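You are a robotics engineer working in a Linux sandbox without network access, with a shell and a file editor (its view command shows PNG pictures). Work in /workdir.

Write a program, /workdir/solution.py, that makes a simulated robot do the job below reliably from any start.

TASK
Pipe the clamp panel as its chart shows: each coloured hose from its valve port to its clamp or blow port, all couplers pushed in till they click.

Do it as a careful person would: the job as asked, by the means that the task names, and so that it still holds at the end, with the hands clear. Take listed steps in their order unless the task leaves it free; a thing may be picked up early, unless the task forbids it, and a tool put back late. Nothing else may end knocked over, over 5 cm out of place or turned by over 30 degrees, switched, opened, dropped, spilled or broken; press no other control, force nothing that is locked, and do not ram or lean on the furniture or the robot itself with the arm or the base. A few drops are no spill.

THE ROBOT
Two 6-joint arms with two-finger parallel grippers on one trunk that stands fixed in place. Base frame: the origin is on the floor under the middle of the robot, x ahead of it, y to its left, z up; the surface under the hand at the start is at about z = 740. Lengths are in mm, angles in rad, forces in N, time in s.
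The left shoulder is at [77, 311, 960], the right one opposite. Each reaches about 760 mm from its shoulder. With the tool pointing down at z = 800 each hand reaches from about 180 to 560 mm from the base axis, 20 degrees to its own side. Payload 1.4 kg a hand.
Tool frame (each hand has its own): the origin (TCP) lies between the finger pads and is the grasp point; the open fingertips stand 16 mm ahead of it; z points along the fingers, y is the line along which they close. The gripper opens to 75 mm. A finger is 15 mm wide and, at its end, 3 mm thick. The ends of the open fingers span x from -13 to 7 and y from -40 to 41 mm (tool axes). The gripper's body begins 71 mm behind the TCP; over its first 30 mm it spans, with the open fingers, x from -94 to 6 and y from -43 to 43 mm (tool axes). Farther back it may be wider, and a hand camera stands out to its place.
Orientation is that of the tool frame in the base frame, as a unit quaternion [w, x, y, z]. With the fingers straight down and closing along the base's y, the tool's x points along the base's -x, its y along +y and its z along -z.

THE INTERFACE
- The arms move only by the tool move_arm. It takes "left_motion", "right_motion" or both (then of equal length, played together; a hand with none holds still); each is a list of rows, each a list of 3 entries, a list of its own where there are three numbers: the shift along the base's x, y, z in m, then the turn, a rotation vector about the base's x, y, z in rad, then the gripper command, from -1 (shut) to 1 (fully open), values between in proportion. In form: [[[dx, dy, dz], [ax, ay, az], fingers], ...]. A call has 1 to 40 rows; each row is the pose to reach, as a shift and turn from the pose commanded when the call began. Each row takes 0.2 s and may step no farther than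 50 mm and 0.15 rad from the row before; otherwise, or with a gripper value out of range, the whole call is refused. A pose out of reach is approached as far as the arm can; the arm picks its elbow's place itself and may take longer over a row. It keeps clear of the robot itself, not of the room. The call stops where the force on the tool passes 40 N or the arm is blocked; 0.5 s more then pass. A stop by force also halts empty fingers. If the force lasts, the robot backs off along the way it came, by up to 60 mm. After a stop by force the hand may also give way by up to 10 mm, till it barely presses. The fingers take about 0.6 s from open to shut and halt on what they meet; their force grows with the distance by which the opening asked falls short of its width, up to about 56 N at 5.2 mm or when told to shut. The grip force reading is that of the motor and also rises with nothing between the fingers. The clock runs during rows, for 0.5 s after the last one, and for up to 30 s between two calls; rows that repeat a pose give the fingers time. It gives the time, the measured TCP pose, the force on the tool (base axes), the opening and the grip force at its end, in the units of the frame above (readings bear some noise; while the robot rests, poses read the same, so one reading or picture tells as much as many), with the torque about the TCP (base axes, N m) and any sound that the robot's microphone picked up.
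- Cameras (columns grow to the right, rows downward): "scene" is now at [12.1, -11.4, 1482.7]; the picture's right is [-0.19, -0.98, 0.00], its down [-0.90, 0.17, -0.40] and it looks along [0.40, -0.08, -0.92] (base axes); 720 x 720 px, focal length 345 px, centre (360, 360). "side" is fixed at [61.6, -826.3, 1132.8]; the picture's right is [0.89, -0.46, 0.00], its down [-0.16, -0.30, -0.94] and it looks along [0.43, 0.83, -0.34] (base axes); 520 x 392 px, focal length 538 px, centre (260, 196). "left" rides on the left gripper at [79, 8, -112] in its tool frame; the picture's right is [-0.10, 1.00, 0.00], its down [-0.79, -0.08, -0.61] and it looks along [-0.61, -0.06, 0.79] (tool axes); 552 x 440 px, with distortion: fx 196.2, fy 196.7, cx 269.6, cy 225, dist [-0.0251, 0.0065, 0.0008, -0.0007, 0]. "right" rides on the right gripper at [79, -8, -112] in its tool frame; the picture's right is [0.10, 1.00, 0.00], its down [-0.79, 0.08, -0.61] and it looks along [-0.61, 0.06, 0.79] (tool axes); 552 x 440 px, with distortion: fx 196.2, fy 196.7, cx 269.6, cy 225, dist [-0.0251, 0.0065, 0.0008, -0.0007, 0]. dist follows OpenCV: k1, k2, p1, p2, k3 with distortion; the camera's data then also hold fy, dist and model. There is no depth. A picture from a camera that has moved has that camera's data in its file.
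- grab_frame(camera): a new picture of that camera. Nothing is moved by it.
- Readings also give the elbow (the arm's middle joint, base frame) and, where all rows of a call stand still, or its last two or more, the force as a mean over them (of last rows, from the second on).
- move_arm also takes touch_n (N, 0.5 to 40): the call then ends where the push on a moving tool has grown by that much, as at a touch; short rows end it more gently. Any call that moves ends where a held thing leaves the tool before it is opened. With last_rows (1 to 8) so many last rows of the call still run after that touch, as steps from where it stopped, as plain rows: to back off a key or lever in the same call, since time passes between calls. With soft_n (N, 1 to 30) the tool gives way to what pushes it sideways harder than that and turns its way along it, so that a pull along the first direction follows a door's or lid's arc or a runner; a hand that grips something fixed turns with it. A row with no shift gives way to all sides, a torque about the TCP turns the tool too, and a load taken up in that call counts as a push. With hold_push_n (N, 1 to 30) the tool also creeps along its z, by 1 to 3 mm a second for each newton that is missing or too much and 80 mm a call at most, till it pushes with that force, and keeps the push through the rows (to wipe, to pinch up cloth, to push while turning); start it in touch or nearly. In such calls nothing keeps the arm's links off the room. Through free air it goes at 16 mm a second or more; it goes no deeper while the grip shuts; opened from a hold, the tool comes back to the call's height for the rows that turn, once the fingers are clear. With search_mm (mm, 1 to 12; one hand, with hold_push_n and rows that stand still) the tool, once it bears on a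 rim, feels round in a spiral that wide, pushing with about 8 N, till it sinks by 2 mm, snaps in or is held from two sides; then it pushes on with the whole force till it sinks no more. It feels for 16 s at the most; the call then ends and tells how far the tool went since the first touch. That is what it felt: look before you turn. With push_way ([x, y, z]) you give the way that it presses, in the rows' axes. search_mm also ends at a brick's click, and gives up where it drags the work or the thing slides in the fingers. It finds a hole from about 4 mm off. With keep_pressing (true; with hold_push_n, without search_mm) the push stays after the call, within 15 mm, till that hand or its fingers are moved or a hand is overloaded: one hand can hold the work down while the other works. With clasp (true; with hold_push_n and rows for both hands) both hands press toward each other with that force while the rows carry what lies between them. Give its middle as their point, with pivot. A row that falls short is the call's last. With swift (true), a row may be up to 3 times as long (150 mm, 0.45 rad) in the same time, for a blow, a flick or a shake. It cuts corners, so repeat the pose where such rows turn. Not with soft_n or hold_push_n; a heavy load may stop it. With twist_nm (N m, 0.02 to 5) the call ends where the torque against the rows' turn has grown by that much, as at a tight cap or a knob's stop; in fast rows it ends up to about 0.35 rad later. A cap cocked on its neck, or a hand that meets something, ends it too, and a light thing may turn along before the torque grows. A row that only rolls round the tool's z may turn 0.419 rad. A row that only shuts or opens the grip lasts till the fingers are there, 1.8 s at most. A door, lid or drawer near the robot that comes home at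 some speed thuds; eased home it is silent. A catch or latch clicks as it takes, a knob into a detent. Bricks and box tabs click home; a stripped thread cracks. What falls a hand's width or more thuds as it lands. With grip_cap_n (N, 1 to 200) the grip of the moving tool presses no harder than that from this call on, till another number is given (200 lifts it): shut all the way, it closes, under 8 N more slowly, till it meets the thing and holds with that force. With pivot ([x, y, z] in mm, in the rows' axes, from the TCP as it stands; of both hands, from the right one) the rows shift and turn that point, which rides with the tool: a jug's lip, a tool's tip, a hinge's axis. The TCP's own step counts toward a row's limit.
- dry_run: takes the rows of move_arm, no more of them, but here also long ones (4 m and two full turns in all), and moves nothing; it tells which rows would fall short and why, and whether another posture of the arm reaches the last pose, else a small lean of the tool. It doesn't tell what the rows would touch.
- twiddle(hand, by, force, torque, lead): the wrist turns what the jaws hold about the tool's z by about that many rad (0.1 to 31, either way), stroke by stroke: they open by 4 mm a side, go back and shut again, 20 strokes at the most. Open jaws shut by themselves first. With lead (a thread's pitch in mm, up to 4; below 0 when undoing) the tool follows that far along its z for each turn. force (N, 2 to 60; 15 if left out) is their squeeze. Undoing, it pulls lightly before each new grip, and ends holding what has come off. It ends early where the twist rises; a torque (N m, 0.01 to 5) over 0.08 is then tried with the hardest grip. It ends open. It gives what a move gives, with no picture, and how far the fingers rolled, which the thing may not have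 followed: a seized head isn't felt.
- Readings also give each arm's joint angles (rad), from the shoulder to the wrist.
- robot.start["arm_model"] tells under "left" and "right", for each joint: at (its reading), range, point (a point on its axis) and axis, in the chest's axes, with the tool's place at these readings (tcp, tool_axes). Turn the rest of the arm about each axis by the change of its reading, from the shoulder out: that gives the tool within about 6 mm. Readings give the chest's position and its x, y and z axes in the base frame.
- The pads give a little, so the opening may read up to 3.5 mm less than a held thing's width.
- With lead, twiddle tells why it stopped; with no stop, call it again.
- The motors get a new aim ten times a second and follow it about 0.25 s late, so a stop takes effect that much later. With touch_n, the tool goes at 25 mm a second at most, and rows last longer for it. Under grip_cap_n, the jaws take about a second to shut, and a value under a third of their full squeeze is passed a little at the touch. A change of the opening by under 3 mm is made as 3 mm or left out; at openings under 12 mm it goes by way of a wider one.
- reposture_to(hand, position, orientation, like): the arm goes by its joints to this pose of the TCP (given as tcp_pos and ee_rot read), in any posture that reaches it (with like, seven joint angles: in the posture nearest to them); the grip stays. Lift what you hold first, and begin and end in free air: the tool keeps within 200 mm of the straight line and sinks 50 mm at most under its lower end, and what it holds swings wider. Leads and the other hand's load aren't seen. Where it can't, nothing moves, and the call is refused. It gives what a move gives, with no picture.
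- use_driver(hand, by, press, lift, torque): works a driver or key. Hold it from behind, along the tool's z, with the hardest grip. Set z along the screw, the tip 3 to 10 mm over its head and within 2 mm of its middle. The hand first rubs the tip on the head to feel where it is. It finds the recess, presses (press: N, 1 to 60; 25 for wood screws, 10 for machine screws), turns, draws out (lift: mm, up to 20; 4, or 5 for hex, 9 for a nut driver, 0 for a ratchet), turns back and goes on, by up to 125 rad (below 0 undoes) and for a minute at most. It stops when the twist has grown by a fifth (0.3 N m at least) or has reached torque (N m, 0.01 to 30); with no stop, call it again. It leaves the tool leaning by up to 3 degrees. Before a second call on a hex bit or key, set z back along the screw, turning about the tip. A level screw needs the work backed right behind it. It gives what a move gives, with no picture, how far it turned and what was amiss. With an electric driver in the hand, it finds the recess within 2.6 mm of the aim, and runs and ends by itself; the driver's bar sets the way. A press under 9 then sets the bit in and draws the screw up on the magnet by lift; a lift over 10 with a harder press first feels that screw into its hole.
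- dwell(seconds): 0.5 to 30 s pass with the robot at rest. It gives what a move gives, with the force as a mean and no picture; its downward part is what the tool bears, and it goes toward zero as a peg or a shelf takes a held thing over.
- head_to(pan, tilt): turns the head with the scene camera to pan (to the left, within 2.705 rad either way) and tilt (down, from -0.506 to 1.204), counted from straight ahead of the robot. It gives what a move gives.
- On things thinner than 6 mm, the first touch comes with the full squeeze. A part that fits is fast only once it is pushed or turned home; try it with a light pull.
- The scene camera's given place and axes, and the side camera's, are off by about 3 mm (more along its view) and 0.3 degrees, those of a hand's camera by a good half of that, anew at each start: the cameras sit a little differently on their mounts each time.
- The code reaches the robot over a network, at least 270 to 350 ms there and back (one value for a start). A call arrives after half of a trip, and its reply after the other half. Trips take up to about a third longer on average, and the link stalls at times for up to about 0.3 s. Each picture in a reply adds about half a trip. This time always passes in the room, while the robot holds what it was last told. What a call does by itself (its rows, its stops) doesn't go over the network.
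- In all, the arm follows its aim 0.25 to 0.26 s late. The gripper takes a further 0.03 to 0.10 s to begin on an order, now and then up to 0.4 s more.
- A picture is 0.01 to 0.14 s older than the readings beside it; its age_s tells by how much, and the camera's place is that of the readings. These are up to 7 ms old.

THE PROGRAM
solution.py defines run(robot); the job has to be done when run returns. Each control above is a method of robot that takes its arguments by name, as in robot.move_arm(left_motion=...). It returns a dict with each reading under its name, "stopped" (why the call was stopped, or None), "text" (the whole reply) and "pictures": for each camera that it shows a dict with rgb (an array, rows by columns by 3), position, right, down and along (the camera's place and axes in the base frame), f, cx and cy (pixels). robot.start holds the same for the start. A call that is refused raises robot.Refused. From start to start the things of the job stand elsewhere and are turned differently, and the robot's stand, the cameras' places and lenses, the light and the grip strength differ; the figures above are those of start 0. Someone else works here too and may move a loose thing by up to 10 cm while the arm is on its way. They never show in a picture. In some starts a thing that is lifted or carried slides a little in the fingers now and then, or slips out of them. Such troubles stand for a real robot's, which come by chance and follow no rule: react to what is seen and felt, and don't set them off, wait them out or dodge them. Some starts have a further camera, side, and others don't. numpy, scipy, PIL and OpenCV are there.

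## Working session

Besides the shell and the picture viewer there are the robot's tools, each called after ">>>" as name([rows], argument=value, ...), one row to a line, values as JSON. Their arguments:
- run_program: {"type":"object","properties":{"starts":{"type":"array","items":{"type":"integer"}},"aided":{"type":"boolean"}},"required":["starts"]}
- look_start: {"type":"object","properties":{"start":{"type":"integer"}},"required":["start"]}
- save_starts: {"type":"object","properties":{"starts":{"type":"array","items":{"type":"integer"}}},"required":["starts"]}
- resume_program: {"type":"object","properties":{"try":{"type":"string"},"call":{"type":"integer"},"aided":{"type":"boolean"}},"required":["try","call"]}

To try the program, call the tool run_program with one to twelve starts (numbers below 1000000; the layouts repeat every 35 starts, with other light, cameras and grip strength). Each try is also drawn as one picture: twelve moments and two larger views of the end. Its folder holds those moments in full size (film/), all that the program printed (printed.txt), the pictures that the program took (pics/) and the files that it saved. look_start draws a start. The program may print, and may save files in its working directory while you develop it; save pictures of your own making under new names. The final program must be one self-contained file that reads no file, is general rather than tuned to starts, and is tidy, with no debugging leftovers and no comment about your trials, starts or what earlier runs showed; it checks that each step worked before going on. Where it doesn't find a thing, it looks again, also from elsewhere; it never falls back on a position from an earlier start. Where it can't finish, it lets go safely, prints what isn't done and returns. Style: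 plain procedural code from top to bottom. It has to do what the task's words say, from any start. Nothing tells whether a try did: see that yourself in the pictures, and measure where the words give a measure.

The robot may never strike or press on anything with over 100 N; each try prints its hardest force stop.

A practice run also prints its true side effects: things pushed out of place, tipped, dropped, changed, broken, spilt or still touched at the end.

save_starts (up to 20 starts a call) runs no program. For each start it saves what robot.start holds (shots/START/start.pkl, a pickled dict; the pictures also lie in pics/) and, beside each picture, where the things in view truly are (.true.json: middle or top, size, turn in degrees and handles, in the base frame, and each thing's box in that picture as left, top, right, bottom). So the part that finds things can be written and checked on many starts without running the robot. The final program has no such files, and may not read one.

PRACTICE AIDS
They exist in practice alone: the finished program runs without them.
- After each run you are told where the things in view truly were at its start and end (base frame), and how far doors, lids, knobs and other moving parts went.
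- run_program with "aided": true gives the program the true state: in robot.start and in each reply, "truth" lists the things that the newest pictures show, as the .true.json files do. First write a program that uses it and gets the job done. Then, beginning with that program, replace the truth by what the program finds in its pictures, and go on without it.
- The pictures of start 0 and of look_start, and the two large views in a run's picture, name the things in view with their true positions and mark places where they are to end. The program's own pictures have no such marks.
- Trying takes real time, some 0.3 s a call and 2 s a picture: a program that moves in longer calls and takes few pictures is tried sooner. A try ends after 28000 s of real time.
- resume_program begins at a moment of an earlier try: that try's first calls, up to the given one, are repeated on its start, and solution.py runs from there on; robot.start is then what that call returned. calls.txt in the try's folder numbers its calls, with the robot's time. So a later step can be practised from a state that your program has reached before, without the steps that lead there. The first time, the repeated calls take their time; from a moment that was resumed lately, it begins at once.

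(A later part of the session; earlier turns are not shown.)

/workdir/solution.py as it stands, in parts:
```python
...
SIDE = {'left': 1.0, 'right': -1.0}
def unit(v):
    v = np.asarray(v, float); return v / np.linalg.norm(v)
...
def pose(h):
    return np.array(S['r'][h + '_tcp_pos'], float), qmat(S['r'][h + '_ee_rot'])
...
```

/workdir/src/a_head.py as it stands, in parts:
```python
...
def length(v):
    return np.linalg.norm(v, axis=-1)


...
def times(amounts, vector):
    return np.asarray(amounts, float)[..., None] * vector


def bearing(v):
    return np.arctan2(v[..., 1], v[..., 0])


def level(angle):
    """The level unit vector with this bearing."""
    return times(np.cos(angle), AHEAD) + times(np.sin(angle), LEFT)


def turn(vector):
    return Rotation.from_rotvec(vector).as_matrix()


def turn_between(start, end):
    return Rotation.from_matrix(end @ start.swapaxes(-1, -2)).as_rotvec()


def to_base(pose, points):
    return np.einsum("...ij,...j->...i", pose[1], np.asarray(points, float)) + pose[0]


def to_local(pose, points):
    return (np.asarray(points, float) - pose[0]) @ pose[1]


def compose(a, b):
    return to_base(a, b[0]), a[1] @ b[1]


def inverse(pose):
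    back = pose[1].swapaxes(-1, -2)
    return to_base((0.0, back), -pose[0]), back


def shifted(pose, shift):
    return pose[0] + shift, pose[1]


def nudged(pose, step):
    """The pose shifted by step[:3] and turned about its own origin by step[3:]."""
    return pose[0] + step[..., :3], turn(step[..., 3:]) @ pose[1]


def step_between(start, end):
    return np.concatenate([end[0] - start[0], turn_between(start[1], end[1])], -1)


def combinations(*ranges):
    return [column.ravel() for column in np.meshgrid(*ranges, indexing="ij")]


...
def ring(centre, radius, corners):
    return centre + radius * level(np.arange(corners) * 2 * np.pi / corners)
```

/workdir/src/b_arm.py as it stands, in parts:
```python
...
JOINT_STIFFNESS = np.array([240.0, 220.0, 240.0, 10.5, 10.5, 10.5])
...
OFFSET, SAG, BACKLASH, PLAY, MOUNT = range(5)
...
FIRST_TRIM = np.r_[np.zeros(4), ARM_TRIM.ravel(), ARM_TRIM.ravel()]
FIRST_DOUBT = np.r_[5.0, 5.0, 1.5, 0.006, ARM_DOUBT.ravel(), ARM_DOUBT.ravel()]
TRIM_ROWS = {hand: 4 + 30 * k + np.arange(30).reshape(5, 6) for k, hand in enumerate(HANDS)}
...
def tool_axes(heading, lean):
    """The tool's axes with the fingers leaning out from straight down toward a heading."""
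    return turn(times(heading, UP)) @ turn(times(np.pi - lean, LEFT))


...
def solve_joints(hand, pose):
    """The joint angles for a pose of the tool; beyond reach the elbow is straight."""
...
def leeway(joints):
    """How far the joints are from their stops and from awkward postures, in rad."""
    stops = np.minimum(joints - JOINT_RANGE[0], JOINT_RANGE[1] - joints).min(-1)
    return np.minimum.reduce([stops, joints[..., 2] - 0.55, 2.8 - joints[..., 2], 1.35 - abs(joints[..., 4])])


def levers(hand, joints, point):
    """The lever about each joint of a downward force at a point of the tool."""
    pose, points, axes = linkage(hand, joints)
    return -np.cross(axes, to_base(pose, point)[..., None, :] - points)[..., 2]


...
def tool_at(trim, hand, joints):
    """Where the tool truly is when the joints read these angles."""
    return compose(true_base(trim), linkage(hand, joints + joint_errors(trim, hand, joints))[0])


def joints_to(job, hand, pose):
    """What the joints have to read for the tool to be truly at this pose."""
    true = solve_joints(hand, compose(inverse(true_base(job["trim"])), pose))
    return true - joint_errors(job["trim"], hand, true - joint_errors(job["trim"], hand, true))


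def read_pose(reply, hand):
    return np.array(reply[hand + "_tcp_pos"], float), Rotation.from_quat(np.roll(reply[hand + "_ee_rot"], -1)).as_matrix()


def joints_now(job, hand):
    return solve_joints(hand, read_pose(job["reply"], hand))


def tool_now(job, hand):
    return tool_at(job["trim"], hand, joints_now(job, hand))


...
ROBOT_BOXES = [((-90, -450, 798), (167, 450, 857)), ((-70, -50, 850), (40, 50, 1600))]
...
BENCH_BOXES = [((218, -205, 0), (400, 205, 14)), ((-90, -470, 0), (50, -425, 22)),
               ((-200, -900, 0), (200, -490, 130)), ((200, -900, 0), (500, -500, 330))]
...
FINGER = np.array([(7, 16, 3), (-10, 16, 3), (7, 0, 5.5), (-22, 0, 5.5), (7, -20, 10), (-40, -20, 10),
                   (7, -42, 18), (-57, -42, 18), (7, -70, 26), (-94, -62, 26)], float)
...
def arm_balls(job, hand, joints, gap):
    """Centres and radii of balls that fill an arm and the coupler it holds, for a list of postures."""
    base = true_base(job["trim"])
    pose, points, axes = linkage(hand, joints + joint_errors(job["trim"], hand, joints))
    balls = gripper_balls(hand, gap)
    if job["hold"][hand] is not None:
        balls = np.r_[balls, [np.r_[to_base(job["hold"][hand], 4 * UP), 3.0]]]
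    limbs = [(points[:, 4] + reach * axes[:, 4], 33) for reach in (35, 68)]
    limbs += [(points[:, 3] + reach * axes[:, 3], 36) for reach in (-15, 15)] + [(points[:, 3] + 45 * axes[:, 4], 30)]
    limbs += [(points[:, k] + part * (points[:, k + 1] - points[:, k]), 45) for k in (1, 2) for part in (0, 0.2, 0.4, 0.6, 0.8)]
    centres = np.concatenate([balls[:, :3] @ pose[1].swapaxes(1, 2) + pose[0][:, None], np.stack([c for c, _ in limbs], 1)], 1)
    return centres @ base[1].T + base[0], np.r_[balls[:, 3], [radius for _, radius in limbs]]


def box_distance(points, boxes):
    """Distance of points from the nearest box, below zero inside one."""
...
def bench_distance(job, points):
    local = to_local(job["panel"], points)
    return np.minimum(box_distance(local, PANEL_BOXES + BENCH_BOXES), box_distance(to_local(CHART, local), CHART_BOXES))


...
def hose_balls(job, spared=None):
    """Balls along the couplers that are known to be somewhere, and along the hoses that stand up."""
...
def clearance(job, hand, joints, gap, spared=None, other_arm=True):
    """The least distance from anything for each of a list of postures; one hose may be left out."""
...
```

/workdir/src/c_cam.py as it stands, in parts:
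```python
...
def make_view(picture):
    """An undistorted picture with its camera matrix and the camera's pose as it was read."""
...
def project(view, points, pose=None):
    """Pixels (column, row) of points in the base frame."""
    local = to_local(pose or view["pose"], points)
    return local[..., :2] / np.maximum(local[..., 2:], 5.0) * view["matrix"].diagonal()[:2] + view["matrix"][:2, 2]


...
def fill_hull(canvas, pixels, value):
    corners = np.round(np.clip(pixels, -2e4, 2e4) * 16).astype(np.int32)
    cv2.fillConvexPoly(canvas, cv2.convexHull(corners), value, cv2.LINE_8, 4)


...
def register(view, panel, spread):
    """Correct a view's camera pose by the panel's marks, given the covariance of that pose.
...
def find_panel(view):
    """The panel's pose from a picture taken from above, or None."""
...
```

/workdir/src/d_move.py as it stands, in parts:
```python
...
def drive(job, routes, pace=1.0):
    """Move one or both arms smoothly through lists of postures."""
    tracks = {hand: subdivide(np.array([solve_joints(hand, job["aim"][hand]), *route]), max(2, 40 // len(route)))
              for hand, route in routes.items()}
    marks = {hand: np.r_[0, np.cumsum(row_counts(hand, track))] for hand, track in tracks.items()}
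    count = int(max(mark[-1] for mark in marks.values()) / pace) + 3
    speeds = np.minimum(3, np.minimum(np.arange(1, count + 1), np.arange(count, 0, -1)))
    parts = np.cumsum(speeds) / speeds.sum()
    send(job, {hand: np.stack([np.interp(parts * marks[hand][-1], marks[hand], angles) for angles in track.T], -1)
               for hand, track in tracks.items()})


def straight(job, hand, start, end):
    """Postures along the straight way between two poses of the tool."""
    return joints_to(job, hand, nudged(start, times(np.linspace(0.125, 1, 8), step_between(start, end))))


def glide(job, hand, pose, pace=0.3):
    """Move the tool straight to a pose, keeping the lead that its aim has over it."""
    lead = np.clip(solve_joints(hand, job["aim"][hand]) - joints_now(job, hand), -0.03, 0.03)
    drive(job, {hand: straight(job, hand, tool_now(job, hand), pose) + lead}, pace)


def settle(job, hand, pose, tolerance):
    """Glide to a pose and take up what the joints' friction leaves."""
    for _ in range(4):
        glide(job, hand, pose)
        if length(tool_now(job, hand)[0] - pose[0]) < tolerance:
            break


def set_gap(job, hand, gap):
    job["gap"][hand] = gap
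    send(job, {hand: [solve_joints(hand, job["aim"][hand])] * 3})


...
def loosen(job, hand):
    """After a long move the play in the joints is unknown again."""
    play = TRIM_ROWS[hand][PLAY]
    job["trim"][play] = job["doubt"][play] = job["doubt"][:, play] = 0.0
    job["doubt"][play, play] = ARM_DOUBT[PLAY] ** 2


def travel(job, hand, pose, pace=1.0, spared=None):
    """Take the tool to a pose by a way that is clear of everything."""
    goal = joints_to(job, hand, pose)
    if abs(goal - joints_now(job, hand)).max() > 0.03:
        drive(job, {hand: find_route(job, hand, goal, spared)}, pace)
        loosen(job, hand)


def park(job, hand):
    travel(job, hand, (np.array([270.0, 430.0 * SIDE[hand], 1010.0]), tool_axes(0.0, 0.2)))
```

```bash
cd /workdir/src && python3 - <<'EOF'
s=open('b_arm.py').read()
s=s.replace('''    if job["hold"][hand] is not None:
        balls = np.r_[balls, [np.r_[to_base(job["hold"][hand], 4 * UP), 3.0]]]
''','').replace("fill an arm and the coupler it holds,","fill an arm,")
open('b_arm.py','w').write(s)
s=open('d_move.py').read()
s=s.replace("parts = np.cumsum(speeds) / speeds.sum()","parts = np.r_[np.cumsum(speeds) / speeds.sum(), 1.0]")
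open('d_move.py','w').write(s)
EOF
cat > e_look.py <<'EOF'
# ---------------------------------------------------------------- looking

def screens(job):
    """What may stand in a camera's way: each tool's pose and gap, and balls that fill the rest of the arms."""
    tools, balls = [], []
    for hand in HANDS:
        gap = job["reply"][hand + "_finger_gap"]
        centres, radii = arm_balls(job, hand, joints_now(job, hand)[None], gap)
        tools.append((tool_now(job, hand), gap))
        balls.append(np.c_[centres[0], radii][to_local(tools[-1][0], centres[0])[:, 2] < -70])
    return tools, np.concatenate(balls)


def hidden_pixels(view, target=None):
    """The pixels that the arms cover; with a target, only by their parts in front of it."""
    tools, balls = view["screens"]
    eye = view["pose"][0]
    solids = []
    for tool, gap in tools:
        for side in (-1, 1):
            faces = [to_base(tool, np.c_[FINGER[:, 0], side * (gap / 2 + outer * FINGER[:, 2]), FINGER[:, 1]]) for outer in (0, 1)]
            if target is None:
                in_front = True
            elif length(target - tool[0]) < 35:
                in_front = side * to_local(tool, eye)[1] > gap / 2
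            else:
                in_front = length(faces[0] - eye).min() < length(target - eye)
            if in_front:
                solids += [np.r_[faces[0][k:k + 4], faces[1][k:k + 4]] for k in range(0, len(FINGER) - 2, 2)]
    far = length(balls[:, :3] - eye)
    balls = balls[(far > 70) & (far < (np.inf if target is None else length(target - eye)))]
    sight = unit(balls[:, :3] - eye)
    across = unit(np.cross(sight, view["pose"][1][:, 0]))
    solids += list(balls[:, None, :3] + balls[:, 3, None, None] * (ring(0, 1, 10)[:, :2] @ np.stack([across, np.cross(sight, across)], 1)))
    mask = np.zeros(view["rgb"].shape[:2], np.uint8)
    for corners in solids:
        if to_local(view["pose"], corners)[:, 2].min() > 5:
            fill_hull(mask, project(view, corners), 1)
    return mask


def camera_at(job, trim, hand, joints):
    return compose(tool_at(trim, hand, joints), nudged(job["mount"][hand], trim[TRIM_ROWS[hand][MOUNT]]))


def look(job, camera):
    """Take a picture. Where a hand's camera sees the panel, this also improves that arm's calibration."""
    view = make_view(job["robot"].grab_frame(camera=camera)["pictures"][camera])
    view["screens"] = screens(job)
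    if camera not in HANDS:
        view["pose"] = job.get("head", view["pose"])
        return view
    joints = solve_joints(camera, compose(view["pose"], inverse(job["mount"][camera])))
    view["pose"] = expected = camera_at(job, job["trim"], camera, joints)
    view["hidden"] = hidden_pixels(view)
    slopes = np.zeros((6, len(FIRST_TRIM)))
    for k in np.r_[:4, TRIM_ROWS[camera].ravel()]:
        change = 0.01 * FIRST_DOUBT[k] * np.eye(len(FIRST_TRIM))[k]
        slopes[:, k] = step_between(expected, camera_at(job, job["trim"] + change, camera, joints)) / change[k]
    spread = slopes @ job["doubt"] @ slopes.T + np.diag([0.5] * 3 + [0.0015] * 3) ** 2
    told = register(view, job["panel"], spread)
    view["sure"] = told is not None
    if view["sure"]:
        gain = job["doubt"] @ slopes.T @ np.linalg.inv(spread)
        job["trim"] += gain @ step_between(expected, view["pose"])
        job["doubt"] -= gain @ (spread - np.linalg.inv(np.linalg.inv(spread) + told)) @ gain.T
        job["doubt"] = (job["doubt"] + job["doubt"].T) / 2
        view["screens"] = screens(job)
    view.update(joints=joints, expected=expected)  # DEV
    return view


def in_sight(job, hand, tools, points):
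    """Whether points lie in the part of a hand's picture that its own gripper leaves free."""
    eyes, axes = compose(tools, job["mount"][hand])
    x, y, z = np.moveaxis((points - eyes[:, None]) @ axes, -1, 0)
    return (abs(x) < 1.1 * z) & (y > -0.9 * z) & (y < np.clip(abs(x) - 0.62 * z, -0.3 * z, 0.3 * z))


def viewpoint(job, hand, coupler, across, spared=None):
    """A free pose from which a hand sees a coupler from near by, across a given direction, and the panel too."""
    count = 8000
    targets = to_base(coupler, times((2, 18, 34), UP))
    sight = unit(level(RANDOM.uniform(-np.pi, np.pi, count)) - times(np.tan(RANDOM.uniform(0.2, 1.4, count)), UP))
    far = RANDOM.uniform(130, 300, count)
    within = unit(np.c_[RANDOM.uniform(-1.0, 1.0, count), RANDOM.uniform(-0.8, 0.1, count), np.ones(count)])
    axes = turn(times(RANDOM.uniform(-np.pi, np.pi, count), sight)) @ turn(np.pi * unit(sight + within))
    eyes = targets[1] - times(far, sight)
    tools = compose((eyes, axes), inverse(job["mount"][hand]))
    joints = joints_to(job, hand, tools)
    marks = in_sight(job, hand, tools, to_base(job["panel"], np.r_[VALVE_PORTS, CLAMP_PORTS] - 20 * UP)).sum(1)
    worth = (length(np.cross(sight, across)) * length(np.cross(sight, coupler[1][:, 2])) * (2 + np.minimum(marks, 6))
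             / far / (6 + length(joints - joints_now(job, hand))))
    usable = np.flatnonzero((leeway(joints) > 0.1) & in_sight(job, hand, tools, targets).all(1))
    other = OTHER[hand]
    places, sizes = arm_balls(job, other, joints_now(job, other)[None], job["reply"][other + "_finger_gap"])
    things = np.r_[hose_balls(job), np.c_[places[0], sizes]]
    things = things[cdist(things[:, :3], targets).min(1) > 18]
    for target, loss in zip(targets, (0.25, 0.5, 0.7)):
        back = unit(eyes[usable] - target)
        along = np.maximum(back @ (things[:, :3] - target).T, 0)
        miss = np.sqrt(np.maximum(length(things[:, :3] - target) ** 2 - along ** 2, 0)) - things[:, 3]
        worth[usable] *= np.interp(miss.min(1), (2, 10), (loss, 1))
        worth[usable] *= np.where(bench_distance(job, target + times(np.arange(12, 100, 8)[:, None], back)).min(0) < 0, loss, 1)
    for batch in np.array_split(usable[np.argsort(-worth[usable])], len(usable) // 60 + 1):
        for k in batch[clearance(job, hand, joints[batch], job["gap"][hand], spared) > 22] if len(batch) else ():
            return tools[0][k], tools[1][k]
    raise RuntimeError(f"the {hand} hand finds no place to look from")


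def pose_by_panel(job, hand, x, y, z, heading, lean):
    """A pose given for the left hand in the panel's frame and in degrees; for the right hand it is mirrored."""
    return compose(job["panel"], (np.array([x, y * SIDE[hand], z]), tool_axes(heading * SIDE[hand] * DEGREE, lean * DEGREE)))


def calibrate(job, hand):
    """Look at the panel from several postures."""
    sure = 0
    for place in [(20, 110, 190, -30, 5), (-20, 150, 110, 0, -25), (30, -40, 130, -10, 5), (50, 80, 130, -115, 15),
                  (0, 40, 140, -70, 35), (0, 120, 220, -60, 0), (60, 0, 200, 0, 0)]:
        if sure < 5:
            travel(job, hand, pose_by_panel(job, hand, *place))
            sure += look(job, hand)["sure"]
    park(job, hand)
    if sure < 3:
        raise RuntimeError(f"the {hand} hand's camera doesn't find the panel")


EOF
cat > g_job.py <<'EOF'
# ---------------------------------------------------------------- handling the hoses

SEATED_DEPTH = 13.0
OPEN_GAP = 30.0
FREE_SPAN = 185.0


def hold_for(slant, depth):
    """A coupler's pose in the tool's frame, for its slant to the tool's x and its axis so far beyond the TCP."""
    axes = turn(times(-np.pi / 2 - slant, LEFT))
    return times(depth, axes[..., 0]) - 32.0 * axes[..., 2], axes


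def holding(job, hand, coupler):
    """The tool's pose that puts the held coupler at this pose."""
    return compose(coupler, inverse(job["hold"][hand]))


def held_now(job, hand):
    return compose(tool_now(job, hand), job["hold"][hand])


def upright(place, heading):
    return np.asarray(place, float), turn(times(heading, UP))


def check_grip(job, hand):
    if not 12.0 < job["reply"][hand + "_finger_gap"] < 16.5:
        raise RuntimeError(f"the {hand} hand doesn't hold a coupler")


def stand_off(grasp, hold, distance):
    return shifted(grasp, distance * (grasp[1] @ hold[1]) @ (-1, 0, 0.25))


def plan_grasp(job, hand, colour, end, slant, like=None):
    """The best way for a hand to take a coupler, as its cost, the tool's pose and the hold."""
    axis = end[1][:, 2]
    across = unit(np.cross(UP + 1e-3 * AHEAD, axis))
    rolls, slants, depths = combinations(np.arange(-180, 180, 7.5) * DEGREE, np.arange(5, 56, 5) * DEGREE, (7.0, 9.5, 11.5))
    holds = hold_for(slants, depths)
    rolled = np.c_[np.cross(across, axis), across, axis] @ turn(times(rolls, UP))
    grasps = compose((end[0], rolled), inverse(holds))
    stages = np.stack([joints_to(job, hand, stand_off(grasps, holds, distance)) for distance in (4, 20, 55)], 1)
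    ease = leeway(stages).min(1)
    costs = (abs(slants - slant) / 0.12 + 2 * rolled[:, 2, 0] + depths / 12 - 8 * np.minimum(ease, 0.25)
             + 0.4 * (stages[:, 0, 4:] ** 2).sum(1))
    if like is not None:
        costs += 4 * length(turn_between(like[1], grasps[1]))
    fingertips = [to_base(grasps, (x, y, 16))[:, 2] for x in (7, -10) for y in (-17, 17)]
    costs[(ease < 0.04) | (np.min(fingertips, 0) < TABLE_Z - 1.0)] = np.inf
    best = np.argsort(costs)[:100]
    room = clearance(job, hand, stages[best].reshape(-1, 6), OPEN_GAP, colour).reshape(-1, 3).min(1)
    costs = np.where(room > 1.0, costs[best] - 0.6 * np.minimum(room, 7.0), np.inf)
    k = best[costs.argmin()]
    return costs.min(), (grasps[0][k], grasps[1][k]), (holds[0][k], holds[1][k])


def take(job, hand, colour, end, slant):
    """Look at a coupler from two sides and grip it by its sleeve."""
    cost, grasp, hold = plan_grasp(job, hand, colour, end, slant)
    if cost == np.inf:
        raise RuntimeError(f"the {hand} hand can't get at the {colour} coupler")
    travel(job, hand, viewpoint(job, hand, end, compose(grasp, hold)[1][:, 0]))
    views = [look(job, hand)]
    travel(job, hand, stand_off(grasp, hold, 55))
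    views.append(look(job, hand))
    end = measure_coupler(job, colour, views, end)
    cost, grasp, hold = plan_grasp(job, hand, colour, end, slant, grasp)
    if cost == np.inf:
        raise RuntimeError(f"the {hand} hand can't get at the {colour} coupler")
    glide(job, hand, stand_off(grasp, hold, 40))
    glide(job, hand, stand_off(grasp, hold, 18))
    glide(job, hand, grasp, 0.2)
    set_gap(job, hand, 0.0)
    job["hold"][hand] = hold
    check_grip(job, hand)


def pick_up(job, colour, wanted):
    """Take a loose hose by one coupler and lift it till it hangs free. Returns the hand that has it."""
    plans = [(plan_grasp(job, hand, colour, end, 35 * DEGREE)[0] + (hand != wanted), hand, k)
             for hand in HANDS for k, end in enumerate(job["ends"][colour])]
    _, hand, k = min(plans)
    take(job, hand, colour, job["ends"][colour][k], 35 * DEGREE)
    job["ends"][colour] = []
    start = held_now(job, hand)
    along = start[1][:, 2]
    middle = np.clip(to_local(job["panel"], start[0] + 110 * along), (-10, -260, 340), (60, 260, 340))
    lifted = holding(job, hand, shifted(start, 70 * UP + 20 * AHEAD))
    high = holding(job, hand, upright(to_base(job["panel"], middle), -0.3 * SIDE[hand]))
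    drive(job, {hand: [*straight(job, hand, tool_now(job, hand), lifted), joints_to(job, hand, high)]}, 0.6)
    loosen(job, hand)
    check_grip(job, hand)
    return hand


def hand_over(job, giver, colour):
    """The other hand takes the coupler that hangs free, and the first lets go. Returns the hand that has it."""
    taker, side = OTHER[giver], SIDE[giver]
    travel(job, giver, holding(job, giver, upright((340, 60 * side, 1080), -75 * DEGREE * side)), 0.6)
    held = held_now(job, giver)
    hanging = compose(held, (np.array([145.0, 0.0, -100.0]), turn(-15 * DEGREE * LEFT)))
    job["ends"][colour] = [hanging]
    end = find_hanging(job, colour, giver, hanging)
    job["ends"][colour] = [end]
    take(job, taker, colour, end, 35 * DEGREE)
    job["ends"][colour] = []
    kept = upright((330, -90 * side, 1080), 70 * DEGREE * side)
    given = upright(kept[0] + 145 * level(55 * DEGREE * side) - 100 * UP, -90 * DEGREE * side)
    drive(job, {hand: [joints_to(job, hand, holding(job, hand, pose))] for hand, pose in ((taker, kept), (giver, given))}, 0.5)
    loosen(job, taker)
    check_grip(job, taker)
    let_go(job, giver)
    park(job, giver)
    check_grip(job, taker)
    return taker


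def let_go(job, hand):
    """Open the fingers and draw them back off the coupler."""
    back = -held_now(job, hand)[1][:, 0]
    job["hold"][hand] = None
    set_gap(job, hand, OPEN_GAP)
    start = tool_now(job, hand)
    clear = shifted(start, 28 * back + 6 * UP)
    drive(job, {hand: [*straight(job, hand, start, clear), *straight(job, hand, clear, shifted(clear, 15 * back + 50 * UP))]}, 0.35)


def push_lead(hand, joints, tip, force):
    """How far the joints' aims have to lead for a point of the tool to press straight down with this force."""
    return force * levers(hand, joints, tip) / 1000 / JOINT_STIFFNESS


def headings_at(job, hand, colour, port):
    """The headings from which the held coupler might be plugged into a port, and what each costs."""
    headings = np.arange(-130, 131, 4) * DEGREE
    stages = np.stack([joints_to(job, hand, holding(job, hand, upright(port + height * UP - back * level(headings), headings)))
                       for height, back in ((-SEATED_DEPTH, 0), (-7, 28), (20, 36), (15, 0), (60, 0))], 1)
    room = clearance(job, hand, stages[:, 1:].reshape(-1, 6), OPEN_GAP, colour, other_arm=False).reshape(-1, 4).min(1)
    pushing = stages[:, 0] + push_lead(hand, stages[:, 0], job["hold"][hand][0], 28.0)
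    centres, radii = arm_balls(job, hand, pushing, OPEN_GAP)
    ease = np.minimum(leeway(stages).min(1), leeway(pushing) + 0.1)
    costs = (np.interp(room, (-10, 2, 8), (40, 3, 0)) + np.interp(ease, (-0.2, 0.05, 0.25), (60, 2, 0))
             + np.interp((box_distance(centres, ROBOT_BOXES) - radii).min(1), (-30, 5), (8, 0)))
    return headings, costs


def resting(job, port, direction):
    """Where the free end of a hose comes to rest when it arches from a port in this direction."""
    tip = port + FREE_SPAN * level(direction)
    tip[2] = TABLE_Z + 3 + PLATE_Z * (box_distance(to_local(job["panel"], tip) * (1, 1, 0), [PLATE]) < 4)
    return tip, turn((direction + np.pi) * UP) @ turn(45 * DEGREE * LEFT)


def landings(job, colour, port, side):
    """Directions in which the free end might be laid on one side of a port, and what each costs."""
    directions = bearing(job["panel"][1][:, 0]) + side * np.arange(20, 91, 4) * DEGREE
    sleeves = np.array([to_base(resting(job, port, direction), 20 * UP) for direction in directions])
    things = hose_balls(job, colour)
    room = np.minimum(box_distance(to_local(job["panel"], sleeves), BLOCKS + BENCH_BOXES),
                      (cdist(sleeves, things[:, :3]) - things[:, 3]).min(1) + 10)
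    return directions, np.interp(room, (0, 20, 45), (10, 3, 0)) + abs(directions)


def bring_first_end(job, hand, colour, port, side):
    """Carry the held coupler to just above a port, and set the hose's free end down on the given side."""
    headings, heading_costs = headings_at(job, hand, colour, port)
    directions, landing_costs = landings(job, colour, port, side)
    swing = abs(headings[:, None] - directions) / DEGREE
    costs = heading_costs[:, None] + landing_costs + np.interp(swing, (0, 90, 105, 130, 360), (0, 0.5, 1.5, 9, 100))
    i, j = np.unravel_index(costs.argmin(), costs.shape)
    log("first", np.degrees([headings[i], directions[j]]), heading_costs[i], landing_costs[j])  # DEV
    out, tip = level(directions[j]), upright(port, headings[i])
    poses = [holding(job, hand, nudged(tip, np.r_[reach * out + height * UP, tilt * DEGREE * np.cross(UP, out)]))
             for reach, height, tilt in ((60, 330, 35), (55, 150, 35), (25, 70, 15), (0, 25, 0), (0, 12, 0))]
    travel(job, hand, poses[0], 0.6)
    job["reply"] = job["robot"].dwell(seconds=1.5)
    peek(job)  # DEV
    drive(job, {hand: np.concatenate([straight(job, hand, a, b) for a, b in zip(poses, poses[1:])])}, 0.4)
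    loosen(job, hand)
    job["ends"][colour] = [resting(job, port, directions[j])]
    return headings[i]


def bring_second_end(job, hand, colour, port):
    """Lift the held end of a plugged hose over the panel's blocks and carry it to just above a port."""
    headings, costs = headings_at(job, hand, colour, port)
    heading = headings[(costs + 2 * abs(headings + 85 * DEGREE * SIDE[hand])).argmin()]
    log("second", np.degrees(heading), costs[headings == heading])  # DEV
    del job["ends"][colour][1:]
    glide(job, hand, shifted(tool_now(job, hand), max(port[2] + 25 - held_now(job, hand)[0][2], 20) * UP))
    travel(job, hand, holding(job, hand, upright(port + 35 * UP, heading)), 0.5, colour)
    glide(job, hand, holding(job, hand, upright(port + 12 * UP, heading)))
    return heading


def push_home(job, hand, port, heading):
    """Lower the held coupler into a port and press, step by step, till it clicks. Returns whether it did."""
    lead = solve_joints(hand, job["aim"][hand]) - joints_now(job, hand)
    clicked = False
    for depth, force in ((3, 1), (7, 8), (10, 14), (12, 18), (13, 22), (13, 26), (13, 30)):
        joints = joints_to(job, hand, holding(job, hand, upright(port - depth * UP, heading)))
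        drive(job, {hand: [joints + lead + push_lead(hand, joints, job["hold"][hand][0], force)]}, 0.25)
        reached = port[2] - held_now(job, hand)[0][2] - 0.3 * force
        clicked = "snap" in str(job["reply"].get("heard"))
        note_push(job, hand, port, force, reached)  # DEV
        if clicked or (force > 5 and reached < 2.0):
            break
    tip = np.r_[port[:2], port[2] - (SEATED_DEPTH if clicked else reached)]
    drive(job, {hand: [joints_to(job, hand, holding(job, hand, upright(tip, heading)))]}, 0.5)
    return clicked


def plug(job, hand, colour, port, heading):
    """With the other hand watching, line the held coupler up over a port, push it in and let go."""
    watcher = OTHER[hand]
    check_grip(job, hand)
    travel(job, watcher, viewpoint(job, watcher, upright(port + 5 * UP, heading), level(heading)))
    for _ in range(4):
        for height in (7, 5, 5):
            views = [look(job, watcher), look(job, hand)]
            check_grip(job, hand)
            coupler = measure_held(job, hand, colour, views)
            job["hold"][hand] = compose(inverse(tool_now(job, hand)), coupler)
            settle(job, hand, holding(job, hand, upright(port + height * UP, heading)), 0.8)
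            if height < 7 and length((coupler[0] - port)[:2]) < 1.5:
                break
        if push_home(job, hand, port, heading):
            job["ends"][colour].insert(job["plugged"][colour], upright(port - SEATED_DEPTH * UP, heading))
            job["plugged"][colour] += 1
            park(job, watcher)
            let_go(job, hand)
            park(job, hand)
            return
        glide(job, hand, holding(job, hand, upright(port + 12 * UP, heading)))
    raise RuntimeError(f"the {colour} coupler doesn't click in")


def pipe_hose(job, colour, valve, clamp):
    """Do the next step for one hose: its first end into the clamp port, or its second into the valve port."""
    outer = "left" if CLAMP_PORTS[clamp, 1] > 0 else "right" if CLAMP_PORTS[clamp, 1] < 0 else None
    survey(job, colour)
    if job["plugged"][colour] == 0:
        port = to_base(job["panel"], CLAMP_PORTS[clamp])
        hand = pick_up(job, colour, outer)
        if hand != (outer or hand):
            hand = hand_over(job, hand, colour)
        heading = bring_first_end(job, hand, colour, port, SIDE[outer or OTHER[hand]])
    else:
        port = to_base(job["panel"], VALVE_PORTS[valve])
        end = job["ends"][colour][1]
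        hand = outer or ("left" if to_local(job["panel"], end[0])[1] > 0 else "right")
        take(job, hand, colour, end, 45 * DEGREE)
        heading = bring_second_end(job, hand, colour, port)
    plug(job, hand, colour, port, heading)


def begin(robot):
    start = robot.start
    job = {"robot": robot, "reply": start, "trim": FIRST_TRIM.copy(), "doubt": np.diag(FIRST_DOUBT ** 2),
           "aim": {hand: read_pose(start, hand) for hand in HANDS}, "gap": dict.fromkeys(HANDS, OPEN_GAP),
           "mount": {hand: compose(inverse(read_pose(start, hand)), make_view(start["pictures"][hand])["pose"]) for hand in HANDS},
           "hold": dict.fromkeys(HANDS), "ends": {colour: [] for colour in COLOURS}, "plugged": dict.fromkeys(COLOURS, 0)}
    drive(job, {hand: [solve_joints(hand, parked(hand))] for hand in HANDS})
    view = look(job, "scene")
    job["panel"] = find_panel(view)
    register(view, job["panel"], np.diag([3.0, 3.0, 5.0, 0.005, 0.005, 0.005]) ** 2)
    job["head"] = view["pose"]
    for hand in HANDS:
        calibrate(job, hand)
    return job


def run(robot):
    job = begin(robot)
    for k in (2, 3, 4, 1, 0):
        for _ in range(2):
            pipe_hose(job, COLOURS[k], k, k)
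    survey(job, COLOURS[0])
EOF
python3 - <<'EOF'
s=open('d_move.py').read()
s=s.replace('''def park(job, hand):
    travel(job, hand, (np.array([270.0, 430.0 * SIDE[hand], 1010.0]), tool_axes(0.0, 0.2)))
''','''def parked(hand):
    return np.array([290.0, 410.0 * SIDE[hand], 1010.0]), tool_axes(0.0, 0.2)


def park(job, hand):
    travel(job, hand, parked(hand))
''')
open('d_move.py','w').write(s)
EOF
cat > f_see.py <<'EOF'
COLOURS = ("red", "blue", "yellow", "green", "black")
EOF
cat > z_dev.py <<'EOF'


# ================================================================ development only
import pickle, time, traceback
np.set_printoptions(precision=1, suppress=True, linewidth=200)
DEV = {"views": [], "cases": [], "truth": {}, "n": 0, "calls": 0, "track": []}


def log(*a):
    job = DEV.get("job")
    with open("log.txt", "a") as f:
        print("%6.1f c%d" % (job["reply"]["clock"] if job else 0, DEV["calls"]), *a, file=f)


class Spy:
    def __init__(self, robot):
        self.robot = robot; self.start = robot.start; self.Refused = robot.Refused

    def __getattr__(self, name):
        def call(**kw):
            r = getattr(self.robot, name)(**kw)
            DEV["calls"] += 1
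            if r.get("truth") is not None:
                DEV["now"] = r["truth"]
            if r.get("heard") or r.get("stopped"):
                log("   !", r.get("heard"), r.get("stopped"))
            if name == "move_arm":
                extra = [l for l in r["text"].split("\n") if not l.startswith(("left", "right", "chest", "head", "clock", "heard", "stopped"))]
                if extra: log("   text", extra)
            return r
        return call


def true_panel(job):
    p = job["panel"][0]
    return np.array([round(p[0] / 50) * 50, round((p[1] + 10) / 50) * 50 - 10, 740.0]), np.eye(3)


def true_ends(job, colour, things=None):
    things = things or DEV.get("now") or []
    hose = [t for t in things if t["name"] == colour + " air hose"]
    out = []
    for t in things:
        if t["name"] == colour + " coupler" and hose:
            c = np.array(t["centre"]); corners = np.array(hose[0]["corners"])
            a = unit(corners[length(corners - c).argmin()] - c)
            tilt = np.radians(t["tilt"])
            a = np.r_[unit(a[:2] + 1e-6) * np.sin(tilt), abs(np.cos(tilt)) * (1 if a[2] >= 0 else -1)]
            y = unit(np.cross(UP + 1e-3 * AHEAD, a))
            out.append(compose(job["panel"], compose(inverse(true_panel(job)), (c - 20 * a, np.c_[np.cross(y, a), y, a]))))
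    return out


_look = look
def look(job, camera):
    DEV["job"] = job
    view = _look(job, camera)
    DEV["n"] += 1
    view.update(n=DEV["n"], camera=camera, truth=DEV.get("now"), call=DEV["calls"])
    DEV["views"].append({k: v for k, v in view.items() if k not in ("rgb", "hidden")})
    if camera in HANDS:
        d = view.get("dbg"); s = step_between(view["expected"], view["pose"])
        log("   look", DEV["n"], camera, view["sure"], d and "%d/%d" % (d[2].sum(), d[3]), s[:3], np.degrees(s[3:]).round(1))
    return view


def peek(job):
    if MODE.get("peek"):
        log("peek", look(job, "side")["n"], look(job, "scene")["n"])


def note_push(job, hand, port, force, reached):
    me = held_now(job, hand)
    t = min([t for t in DEV.get("now") or [] if "coupler" in t["name"]], key=lambda t: length(t["centre"] - me[0]), default=None)
    tr = t and (to_base(job["panel"], to_local(true_panel(job), t["centre"])) - port - 20 * UP, t["tilt"])
    log("   push", force, "reached %.1f" % reached, (me[0] - port)[:2], "true", tr, "F", job["reply"][hand + "_force"])


_drive = drive
def drive(job, routes, pace=1.0):
    before = {h: joints_now(job, h) for h in routes}
    _drive(job, routes, pace)
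    for h in routes:
        DEV["track"].append((h, before[h], solve_joints(h, job["aim"][h]), joints_now(job, h)))


def traced(f):
    def g(job, *a, **k):
        log(f.__name__, *[x for x in a if isinstance(x, str)])
        t = time.process_time(); r = f(job, *a, **k)
        return r
    return g


def nearest_true(job, colour, guess, views):
    ends = [e for v in views for e in true_ends(job, colour, v["truth"])]
    if not ends: return None
    e = min(ends[::-1], key=lambda e: length(e[0] - guess[0]))
    w = np.cross(guess[1][:, 2], e[1][:, 2])
    return e[0], turn(unit(w) * np.arctan2(length(w), guess[1][:, 2] @ e[1][:, 2])) @ guess[1]


def case(job, kind, colour, views, guess, hand=None):
    true = nearest_true(job, colour, guess, views)
    DEV["cases"].append(dict(kind=kind, colour=colour, views=[v["n"] for v in views], guess=guess, true=true, hand=hand,
                             tool=hand and tool_now(job, hand), ends={c: list(e) for c, e in job["ends"].items()}, plugged=dict(job["plugged"])))
    if true: log("   case", kind, colour, "true-guess", to_local(guess, true[0]), np.degrees(true[1][:, 2] @ guess[1])[:2])
    return true


if MODE.get("truth"):
    def survey(job, colour):
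        views = [look(job, c) for c in ("scene", "left", "right")]
        case(job, "survey", colour, views, job["panel"])
        for c in COLOURS:
            n = job["plugged"][c]; ends = job["ends"][c][:n]
            for v in views:
                ends += [e for e in true_ends(job, c, v["truth"]) if all(length(e[0] - o[0]) > 15 for o in ends)]
            job["ends"][c] = ends
        log("survey", colour, [(to_local(job["panel"], e[0]), e[1][:, 2]) for e in job["ends"][colour]])
        if MODE.get("peek"): log("peek", look(job, "side")["n"])

    def measure_coupler(job, colour, views, end):
        return case(job, "free", colour, views, end)

    def measure_held(job, hand, colour, views):
        return case(job, "held", colour, views, held_now(job, hand), hand) or held_now(job, hand)

    def find_hanging(job, colour, giver, guess):
        travel(job, OTHER[giver], viewpoint(job, OTHER[giver], guess, LEFT))
        return case(job, "hang", colour, [look(job, c) for c in ("scene", "left", "right")], guess)

for _n in "take pick_up hand_over let_go bring_first_end bring_second_end plug push_home viewpoint".split():
    globals()[_n] = traced(globals()[_n])

_run = run
def run(robot):
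    try:
        _run(Spy(robot))
    except Exception:
        log(traceback.format_exc()); print(traceback.format_exc()[-600:])
    job = DEV.pop("job")
    DEV["state"] = {k: v for k, v in job.items() if k not in ("robot", "reply")}
    pickle.dump(DEV, open("dev.pkl", "wb"))
    print("plugged", job["plugged"], "clock", job["reply"]["clock"])
EOF
cat > ../dev/build.py <<'EOF'
#!/usr/bin/env python3
"""build.py [final | key=value ...]"""
import sys,glob
def source(final=False,mode=None):
    s=''
    for f in sorted(glob.glob('/workdir/src/[a-y]_*.py')): s+=open(f).read()
    if final: return ''.join(l for l in s.splitlines(True) if not l.rstrip().endswith('# DEV'))
    return s+'\nMODE = %r\n'%(mode or {})+open('/workdir/src/z_dev.py').read()
if __name__=='__main__':
    a=sys.argv[1:]
    s=source(True) if a==['final'] else source(False,{k:eval(v) for k,v in (x.split('=') for x in a)})
    compile(s,'solution.py','exec'); open('/workdir/solution.py','w').write(s); print(len(s.splitlines()),'lines')
EOF
python3 ../dev/build.py truth=1 peek=1
```

```text
1203 lines
```

>>> run_program(starts=[12], aided=true)

```text
start 12: the program ran to its end; ended at 526 s after 152 calls; force stops 0; side effects: air hose yellow b is still touched; picture: runs/012_start12/film.png
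truly, at the start (base frame, mm): red air hose middle [371.0, -314.0, 745.0]; red coupler middle [505.0, -354.0, 748.0], turned -108.0 degrees; red coupler middle [239.0, -267.0, 748.0], turned -108.0 degrees; blue air hose middle [387.0, 180.0, 745.0]; blue coupler middle [527.0, 166.0, 748.0], turned -94.0 degrees; blue coupler middle [247.0, 186.0, 748.0], turned -94.0 degrees; yellow air hose middle [378.0, -236.0, 745.0]; yellow coupler middle [515.0, -267.0, 748.0], turned -104.0 degrees; yellow coupler middle [244.0, -197.0, 748.0], turned -104.0 degrees; green air hose middle [459.0, 300.0, 745.0]; green coupler middle [598.0, 285.0, 748.0], turned -95.0 degrees; green coupler middle [319.0, 307.0, 748.0], turned -95.0 degrees; black air hose middle [453.0, 245.0, 745.0]; black coupler middle [593.0, 228.0, 748.0], turned -95.0 degrees; black coupler middle [314.0, 252.0, 748.0], turned -95.0 degrees; black knurled nut middle [290.0, -455.0, 748.0], turned -90.0 degrees
truly, at the end (base frame, mm): red air hose middle [371.0, -314.0, 745.0]; red coupler middle [505.0, -354.0, 748.0], turned -108.0 degrees; red coupler middle [239.0, -267.0, 748.0], turned -108.0 degrees; blue air hose middle [387.0, 180.0, 745.0]; blue coupler middle [527.0, 166.0, 748.0], turned -94.0 degrees; blue coupler middle [247.0, 186.0, 748.0], turned -94.0 degrees; yellow air hose middle [406.0, -73.0, 863.0]; yellow coupler middle [486.0, -57.0, 759.0], turned -117.0 degrees; yellow coupler middle [331.0, -85.0, 857.0], turned -24.0 degrees; green air hose middle [459.0, 300.0, 745.0]; green coupler middle [598.0, 285.0, 748.0], turned -95.0 degrees; green coupler middle [319.0, 307.0, 748.0], turned -95.0 degrees; black air hose middle [453.0, 245.0, 745.0]; black coupler middle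 [593.0, 228.0, 748.0], turned -95.0 degrees; black coupler middle [314.0, 252.0, 748.0], turned -95.0 degrees; black knurled nut middle [290.0, -455.0, 748.0], turned -90.0 degrees
, line 1197, in run
    _run(Spy(robot))
    ~~~~^^^^^^^^^^^^
  File "solution.py", line 1055, in run
    pipe_hose(job, COLOURS[k], k, k)
    ~~~~~~~~~^^^^^^^^^^^^^^^^^^^^^^^
  File "solution.py", line 1032, in pipe_hose
    plug(job, hand, colour, port, heading)
    ~~~~^^^^^^^^^^^^^^^^^^^^^^^^^^^^^^^^^^
  File "solution.py", line 1148, in g
    t = time.process_time(); r = f(job, *a, **k)
                                 ~^^^^^^^^^^^^^^
  File "solution.py", line 1013, in plug
    raise RuntimeError(f"the {colour} coupler doesn't click in")
RuntimeError: the yellow coupler doesn't click in

plugged {'red': 0, 'blue': 0, 'yellow': 0, 'green': 0, 'black': 0} clock 526.1
```

```bash
cd /workdir && cut -c1-200 runs/012_start12/log.txt | head -70; ls runs/012_start12/pics | sed -n '7,14p'
```

```text
   7.3 c4    look 2 left True 26/26 [ 1.6  0.9 -5.1] [-1.7 -3.1  0.1]
  11.0 c6    look 3 left True 21/23 [-0.7 -0.4 -1.3] [ 0.3 -0.3 -0.1]
  14.2 c8    look 4 left True 18/18 [-1.   1.5 -0.5] [0.3 0.2 0.1]
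  19.4 c10    look 5 left True 13/22 [-2.9  0.6 -0.5] [-0.4 -0.2 -0. ]
  22.9 c12    look 6 left True 21/24 [ 1.8  0.3 -0.8] [ 0.  -0.1  0.1]
  30.5 c15    look 7 right True 26/26 [13.6 -1.1 -2.1] [ 1.8 -2.2  3.6]
  34.1 c17    look 8 right True 24/24 [-0.2 -0.1 -0.4] [ 0.1 -0.1 -0. ]
  37.2 c19    look 9 right True 18/18 [ 1.6 -0.6  0.4] [-0.2 -0.1 -0. ]
  42.4 c21    look 10 right True 20/23 [-2.5  0.3 -0.2] [-0.2  0.3  0. ]
  46.0 c23    look 11 right True 22/24 [ 1.1 -0.6  0.6] [-0.1 -0.2 -0.2]
  50.5 c26    look 13 left True 20/21 [ 0.3  0.2 -0.1] [-0.5 -0.  -0.1]
  50.5 c27    look 14 right True 23/23 [-0.4 -1.1  0.5] [ 0.4  0.1 -0.1]
  50.5 c27    case survey yellow true-guess [-125.4 -182.     8. ] [ 55.4 -14.5]
  50.5 c27 survey yellow [(array([ 184.4, -262. ,    8. ]), array([-1. ,  0.3,  0. ])), (array([-125.4, -182. ,    8. ]), array([ 1. , -0.3,  0. ]))]
  50.5 c28 peek 15
  50.5 c28 pick_up yellow
  50.5 c28 take right yellow
  50.5 c28 viewpoint right
  57.2 c30    look 16 right True 25/26 [-2.   1.5  1.7] [ 0.2  0.1 -0.1]
  63.0 c32    look 17 right True 20/22 [-0.7 -0.3 -0.6] [ 0.3 -0.2 -0.2]
  63.0 c32    case free yellow true-guess [0. 0. 0.] [ 0. -0.]
  77.8 c37 bring_first_end right yellow
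  77.8 c37 first [94.  59.8] 0.0 1.0431162469794217
  83.8 c41 peek 18 19
  95.8 c43 plug right yellow
  95.8 c43 viewpoint left
 100.1 c45    look 20 left True 16/21 [-0.2 -0.5 -0.4] [ 0.6 -0.1  0.3]
 100.1 c46    look 21 right True 19/25 [0.9 0.3 0.4] [-0.  -0.4  0.1]
 100.1 c46    case held yellow true-guess [1.  1.1 0.1] [1.1 0.6]
 126.5 c51    look 22 left True 16/21 [-0.2 -0.2  0.1] [ 0.1 -0.   0.1]
 126.5 c52    look 23 right True 19/26 [-0.1 -0.4  0.1] [-0.1  0.1 -0.3]
 126.5 c52    case held yellow true-guess [-0.1 -1.4 -0.2] [-0.5  1.4]
 152.9 c57    look 24 left True 17/21 [-0.2 -0.1  0.1] [ 0.  -0.   0.1]
 152.9 c58    look 25 right True 19/26 [ 0.1 -0.3  0.1] [-0.   0.  -0.1]
 152.9 c58    case held yellow true-guess [0.4 0.2 0.2] [-0.3 -0.6]
 179.2 c62 push_home right
 184.1 c63    push 1 reached -2.1 [-32.3 -20.4] true (array([-31.1, -21.9,   0.5]), 2) F [-1.0, -0.8, 1.7]
 186.4 c64    push 8 reached 13.2 [-35.8 -41.9] true (array([-36.2, -40.9, -16.5]), 4) F [-1.7, -0.5, 0.1]
 188.5 c65    push 14 reached 24.5 [-38.3 -62. ] true (array([-38.2, -59.8, -29.5]), 8) F [-1.1, -0.3, 0.1]
 190.4 c66    push 18 reached 30.3 [-39.2 -74.5] true (array([-39.3, -70.8, -36.5]), 11) F [-1.0, 0.4, 0.7]
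 192.3 c67    push 22 reached 33.3 [-39.8 -85.6] true (array([-40.3, -80.8, -40.5]), 14) F [-2.4, -0.3, 1.7]
 194.2 c68    push 26 reached 32.9 [-38.9 -93.3] true (array([-40.4, -86.8, -41.5]), 15) F [-0.2, 1.2, 2.7]
 196.1 c69    push 30 reached 32.1 [-38.6 -99.8] true (array([-39.4, -91.8, -41.5]), 16) F [0.0, 2.1, 5.4]
 206.4 c72    look 26 left True 17/21 [-0.1 -0.1  0. ] [ 0. -0.  0.]
 206.4 c73    look 27 right True 21/25 [ 0.2 -0.5 -0.3] [-0.  0. -0.]
 206.4 c73    case held yellow true-guess [-1.1  0.2  0.1] [ 1.6 -0.3]
 232.8 c78    look 28 left True 16/21 [-0.1 -0.1  0. ] [ 0. -0.  0.]
 232.8 c79    look 29 right True 19/26 [ 0.1 -0.1  0.1] [-0.   0.1 -0. ]
 232.8 c79    case held yellow true-guess [ 0.2 -0.9  0.5] [0.  2.1]
 259.0 c84    look 30 left True 16/21 [-0.1 -0.1  0. ] [ 0. -0.  0.]
 259.0 c85    look 31 right True 19/26 [ 0.1 -0.2 -0.1] [-0.   0.1 -0.1]
 259.0 c85    case held yellow true-guess [-0.   1.4 -1. ] [-0.1 -1.5]
 285.3 c89 push_home right
 290.3 c90    push 1 reached -4.2 [-33.5 -20.5] true (array([-32.1, -21.9,   3.5]), 3) F [2.0, -0.4, -0.1]
 292.6 c91    push 8 reached 10.8 [-36.8 -41.2] true (array([-36.2, -39.9, -14.5]), 4) F [3.9, -0.2, -3.6]
 294.7 c92    push 14 reached 22.3 [-38.3 -59.7] true (array([-37.2, -56.8, -27.5]), 8) F [0.0, 0.8, 0.3]
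 296.6 c93    push 18 reached 28.9 [-39.7 -73.9] true (array([-39.3, -70.8, -35.5]), 11) F [-0.6, 0.6, -1.3]
 298.5 c94    push 22 reached 33.7 [-40.9 -86.9] true (array([-40.3, -81.8, -40.5]), 14) F [-1.4, 0.0, 0.0]
 300.5 c95    push 26 reached 32.7 [-39.1 -93.4] true (array([-39.4, -86.8, -41.5]), 15) F [0.7, 2.3, 1.0]
 302.4 c96    push 30 reached 32.1 [ -38.4 -100.6] true (array([-39.4, -92.8, -41.5]), 16) F [2.6, 2.6, 2.8]
 312.5 c99    look 32 left True 17/21 [-0.1 -0.   0.1] [ 0. -0.  0.]
 312.5 c100    look 33 right True 20/25 [ 0.1 -0.1 -0.2] [-0.  0. -0.]
 312.5 c100    case held yellow true-guess [-1.3  0.7  0.3] [ 2.4 -1.4]
 338.9 c105    look 34 left True 17/21 [-0.1 -0.   0.1] [ 0. -0.  0.]
 338.9 c106    look 35 right True 19/26 [-0.  -0.1  0. ] [-0.  0. -0.]
 338.9 c106    case held yellow true-guess [ 0.6 -1.1 -0.1] [-0.3  1.1]
 365.5 c111    look 36 left True 17/21 [-0.1 -0.   0.1] [ 0. -0.  0.]
 365.5 c112    look 37 right True 17/26 [-0.3  0.1  0.1] [0.  0.  0.1]
 365.5 c112    case held yellow true-guess [0.2 1.  0.3] [ 0.2 -0.6]
 392.2 c116 push_home right
000_side.json
000_side.png
002_scene.json
002_scene.png
004_left.json
004_left.png
007_left.json
007_left.png
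```

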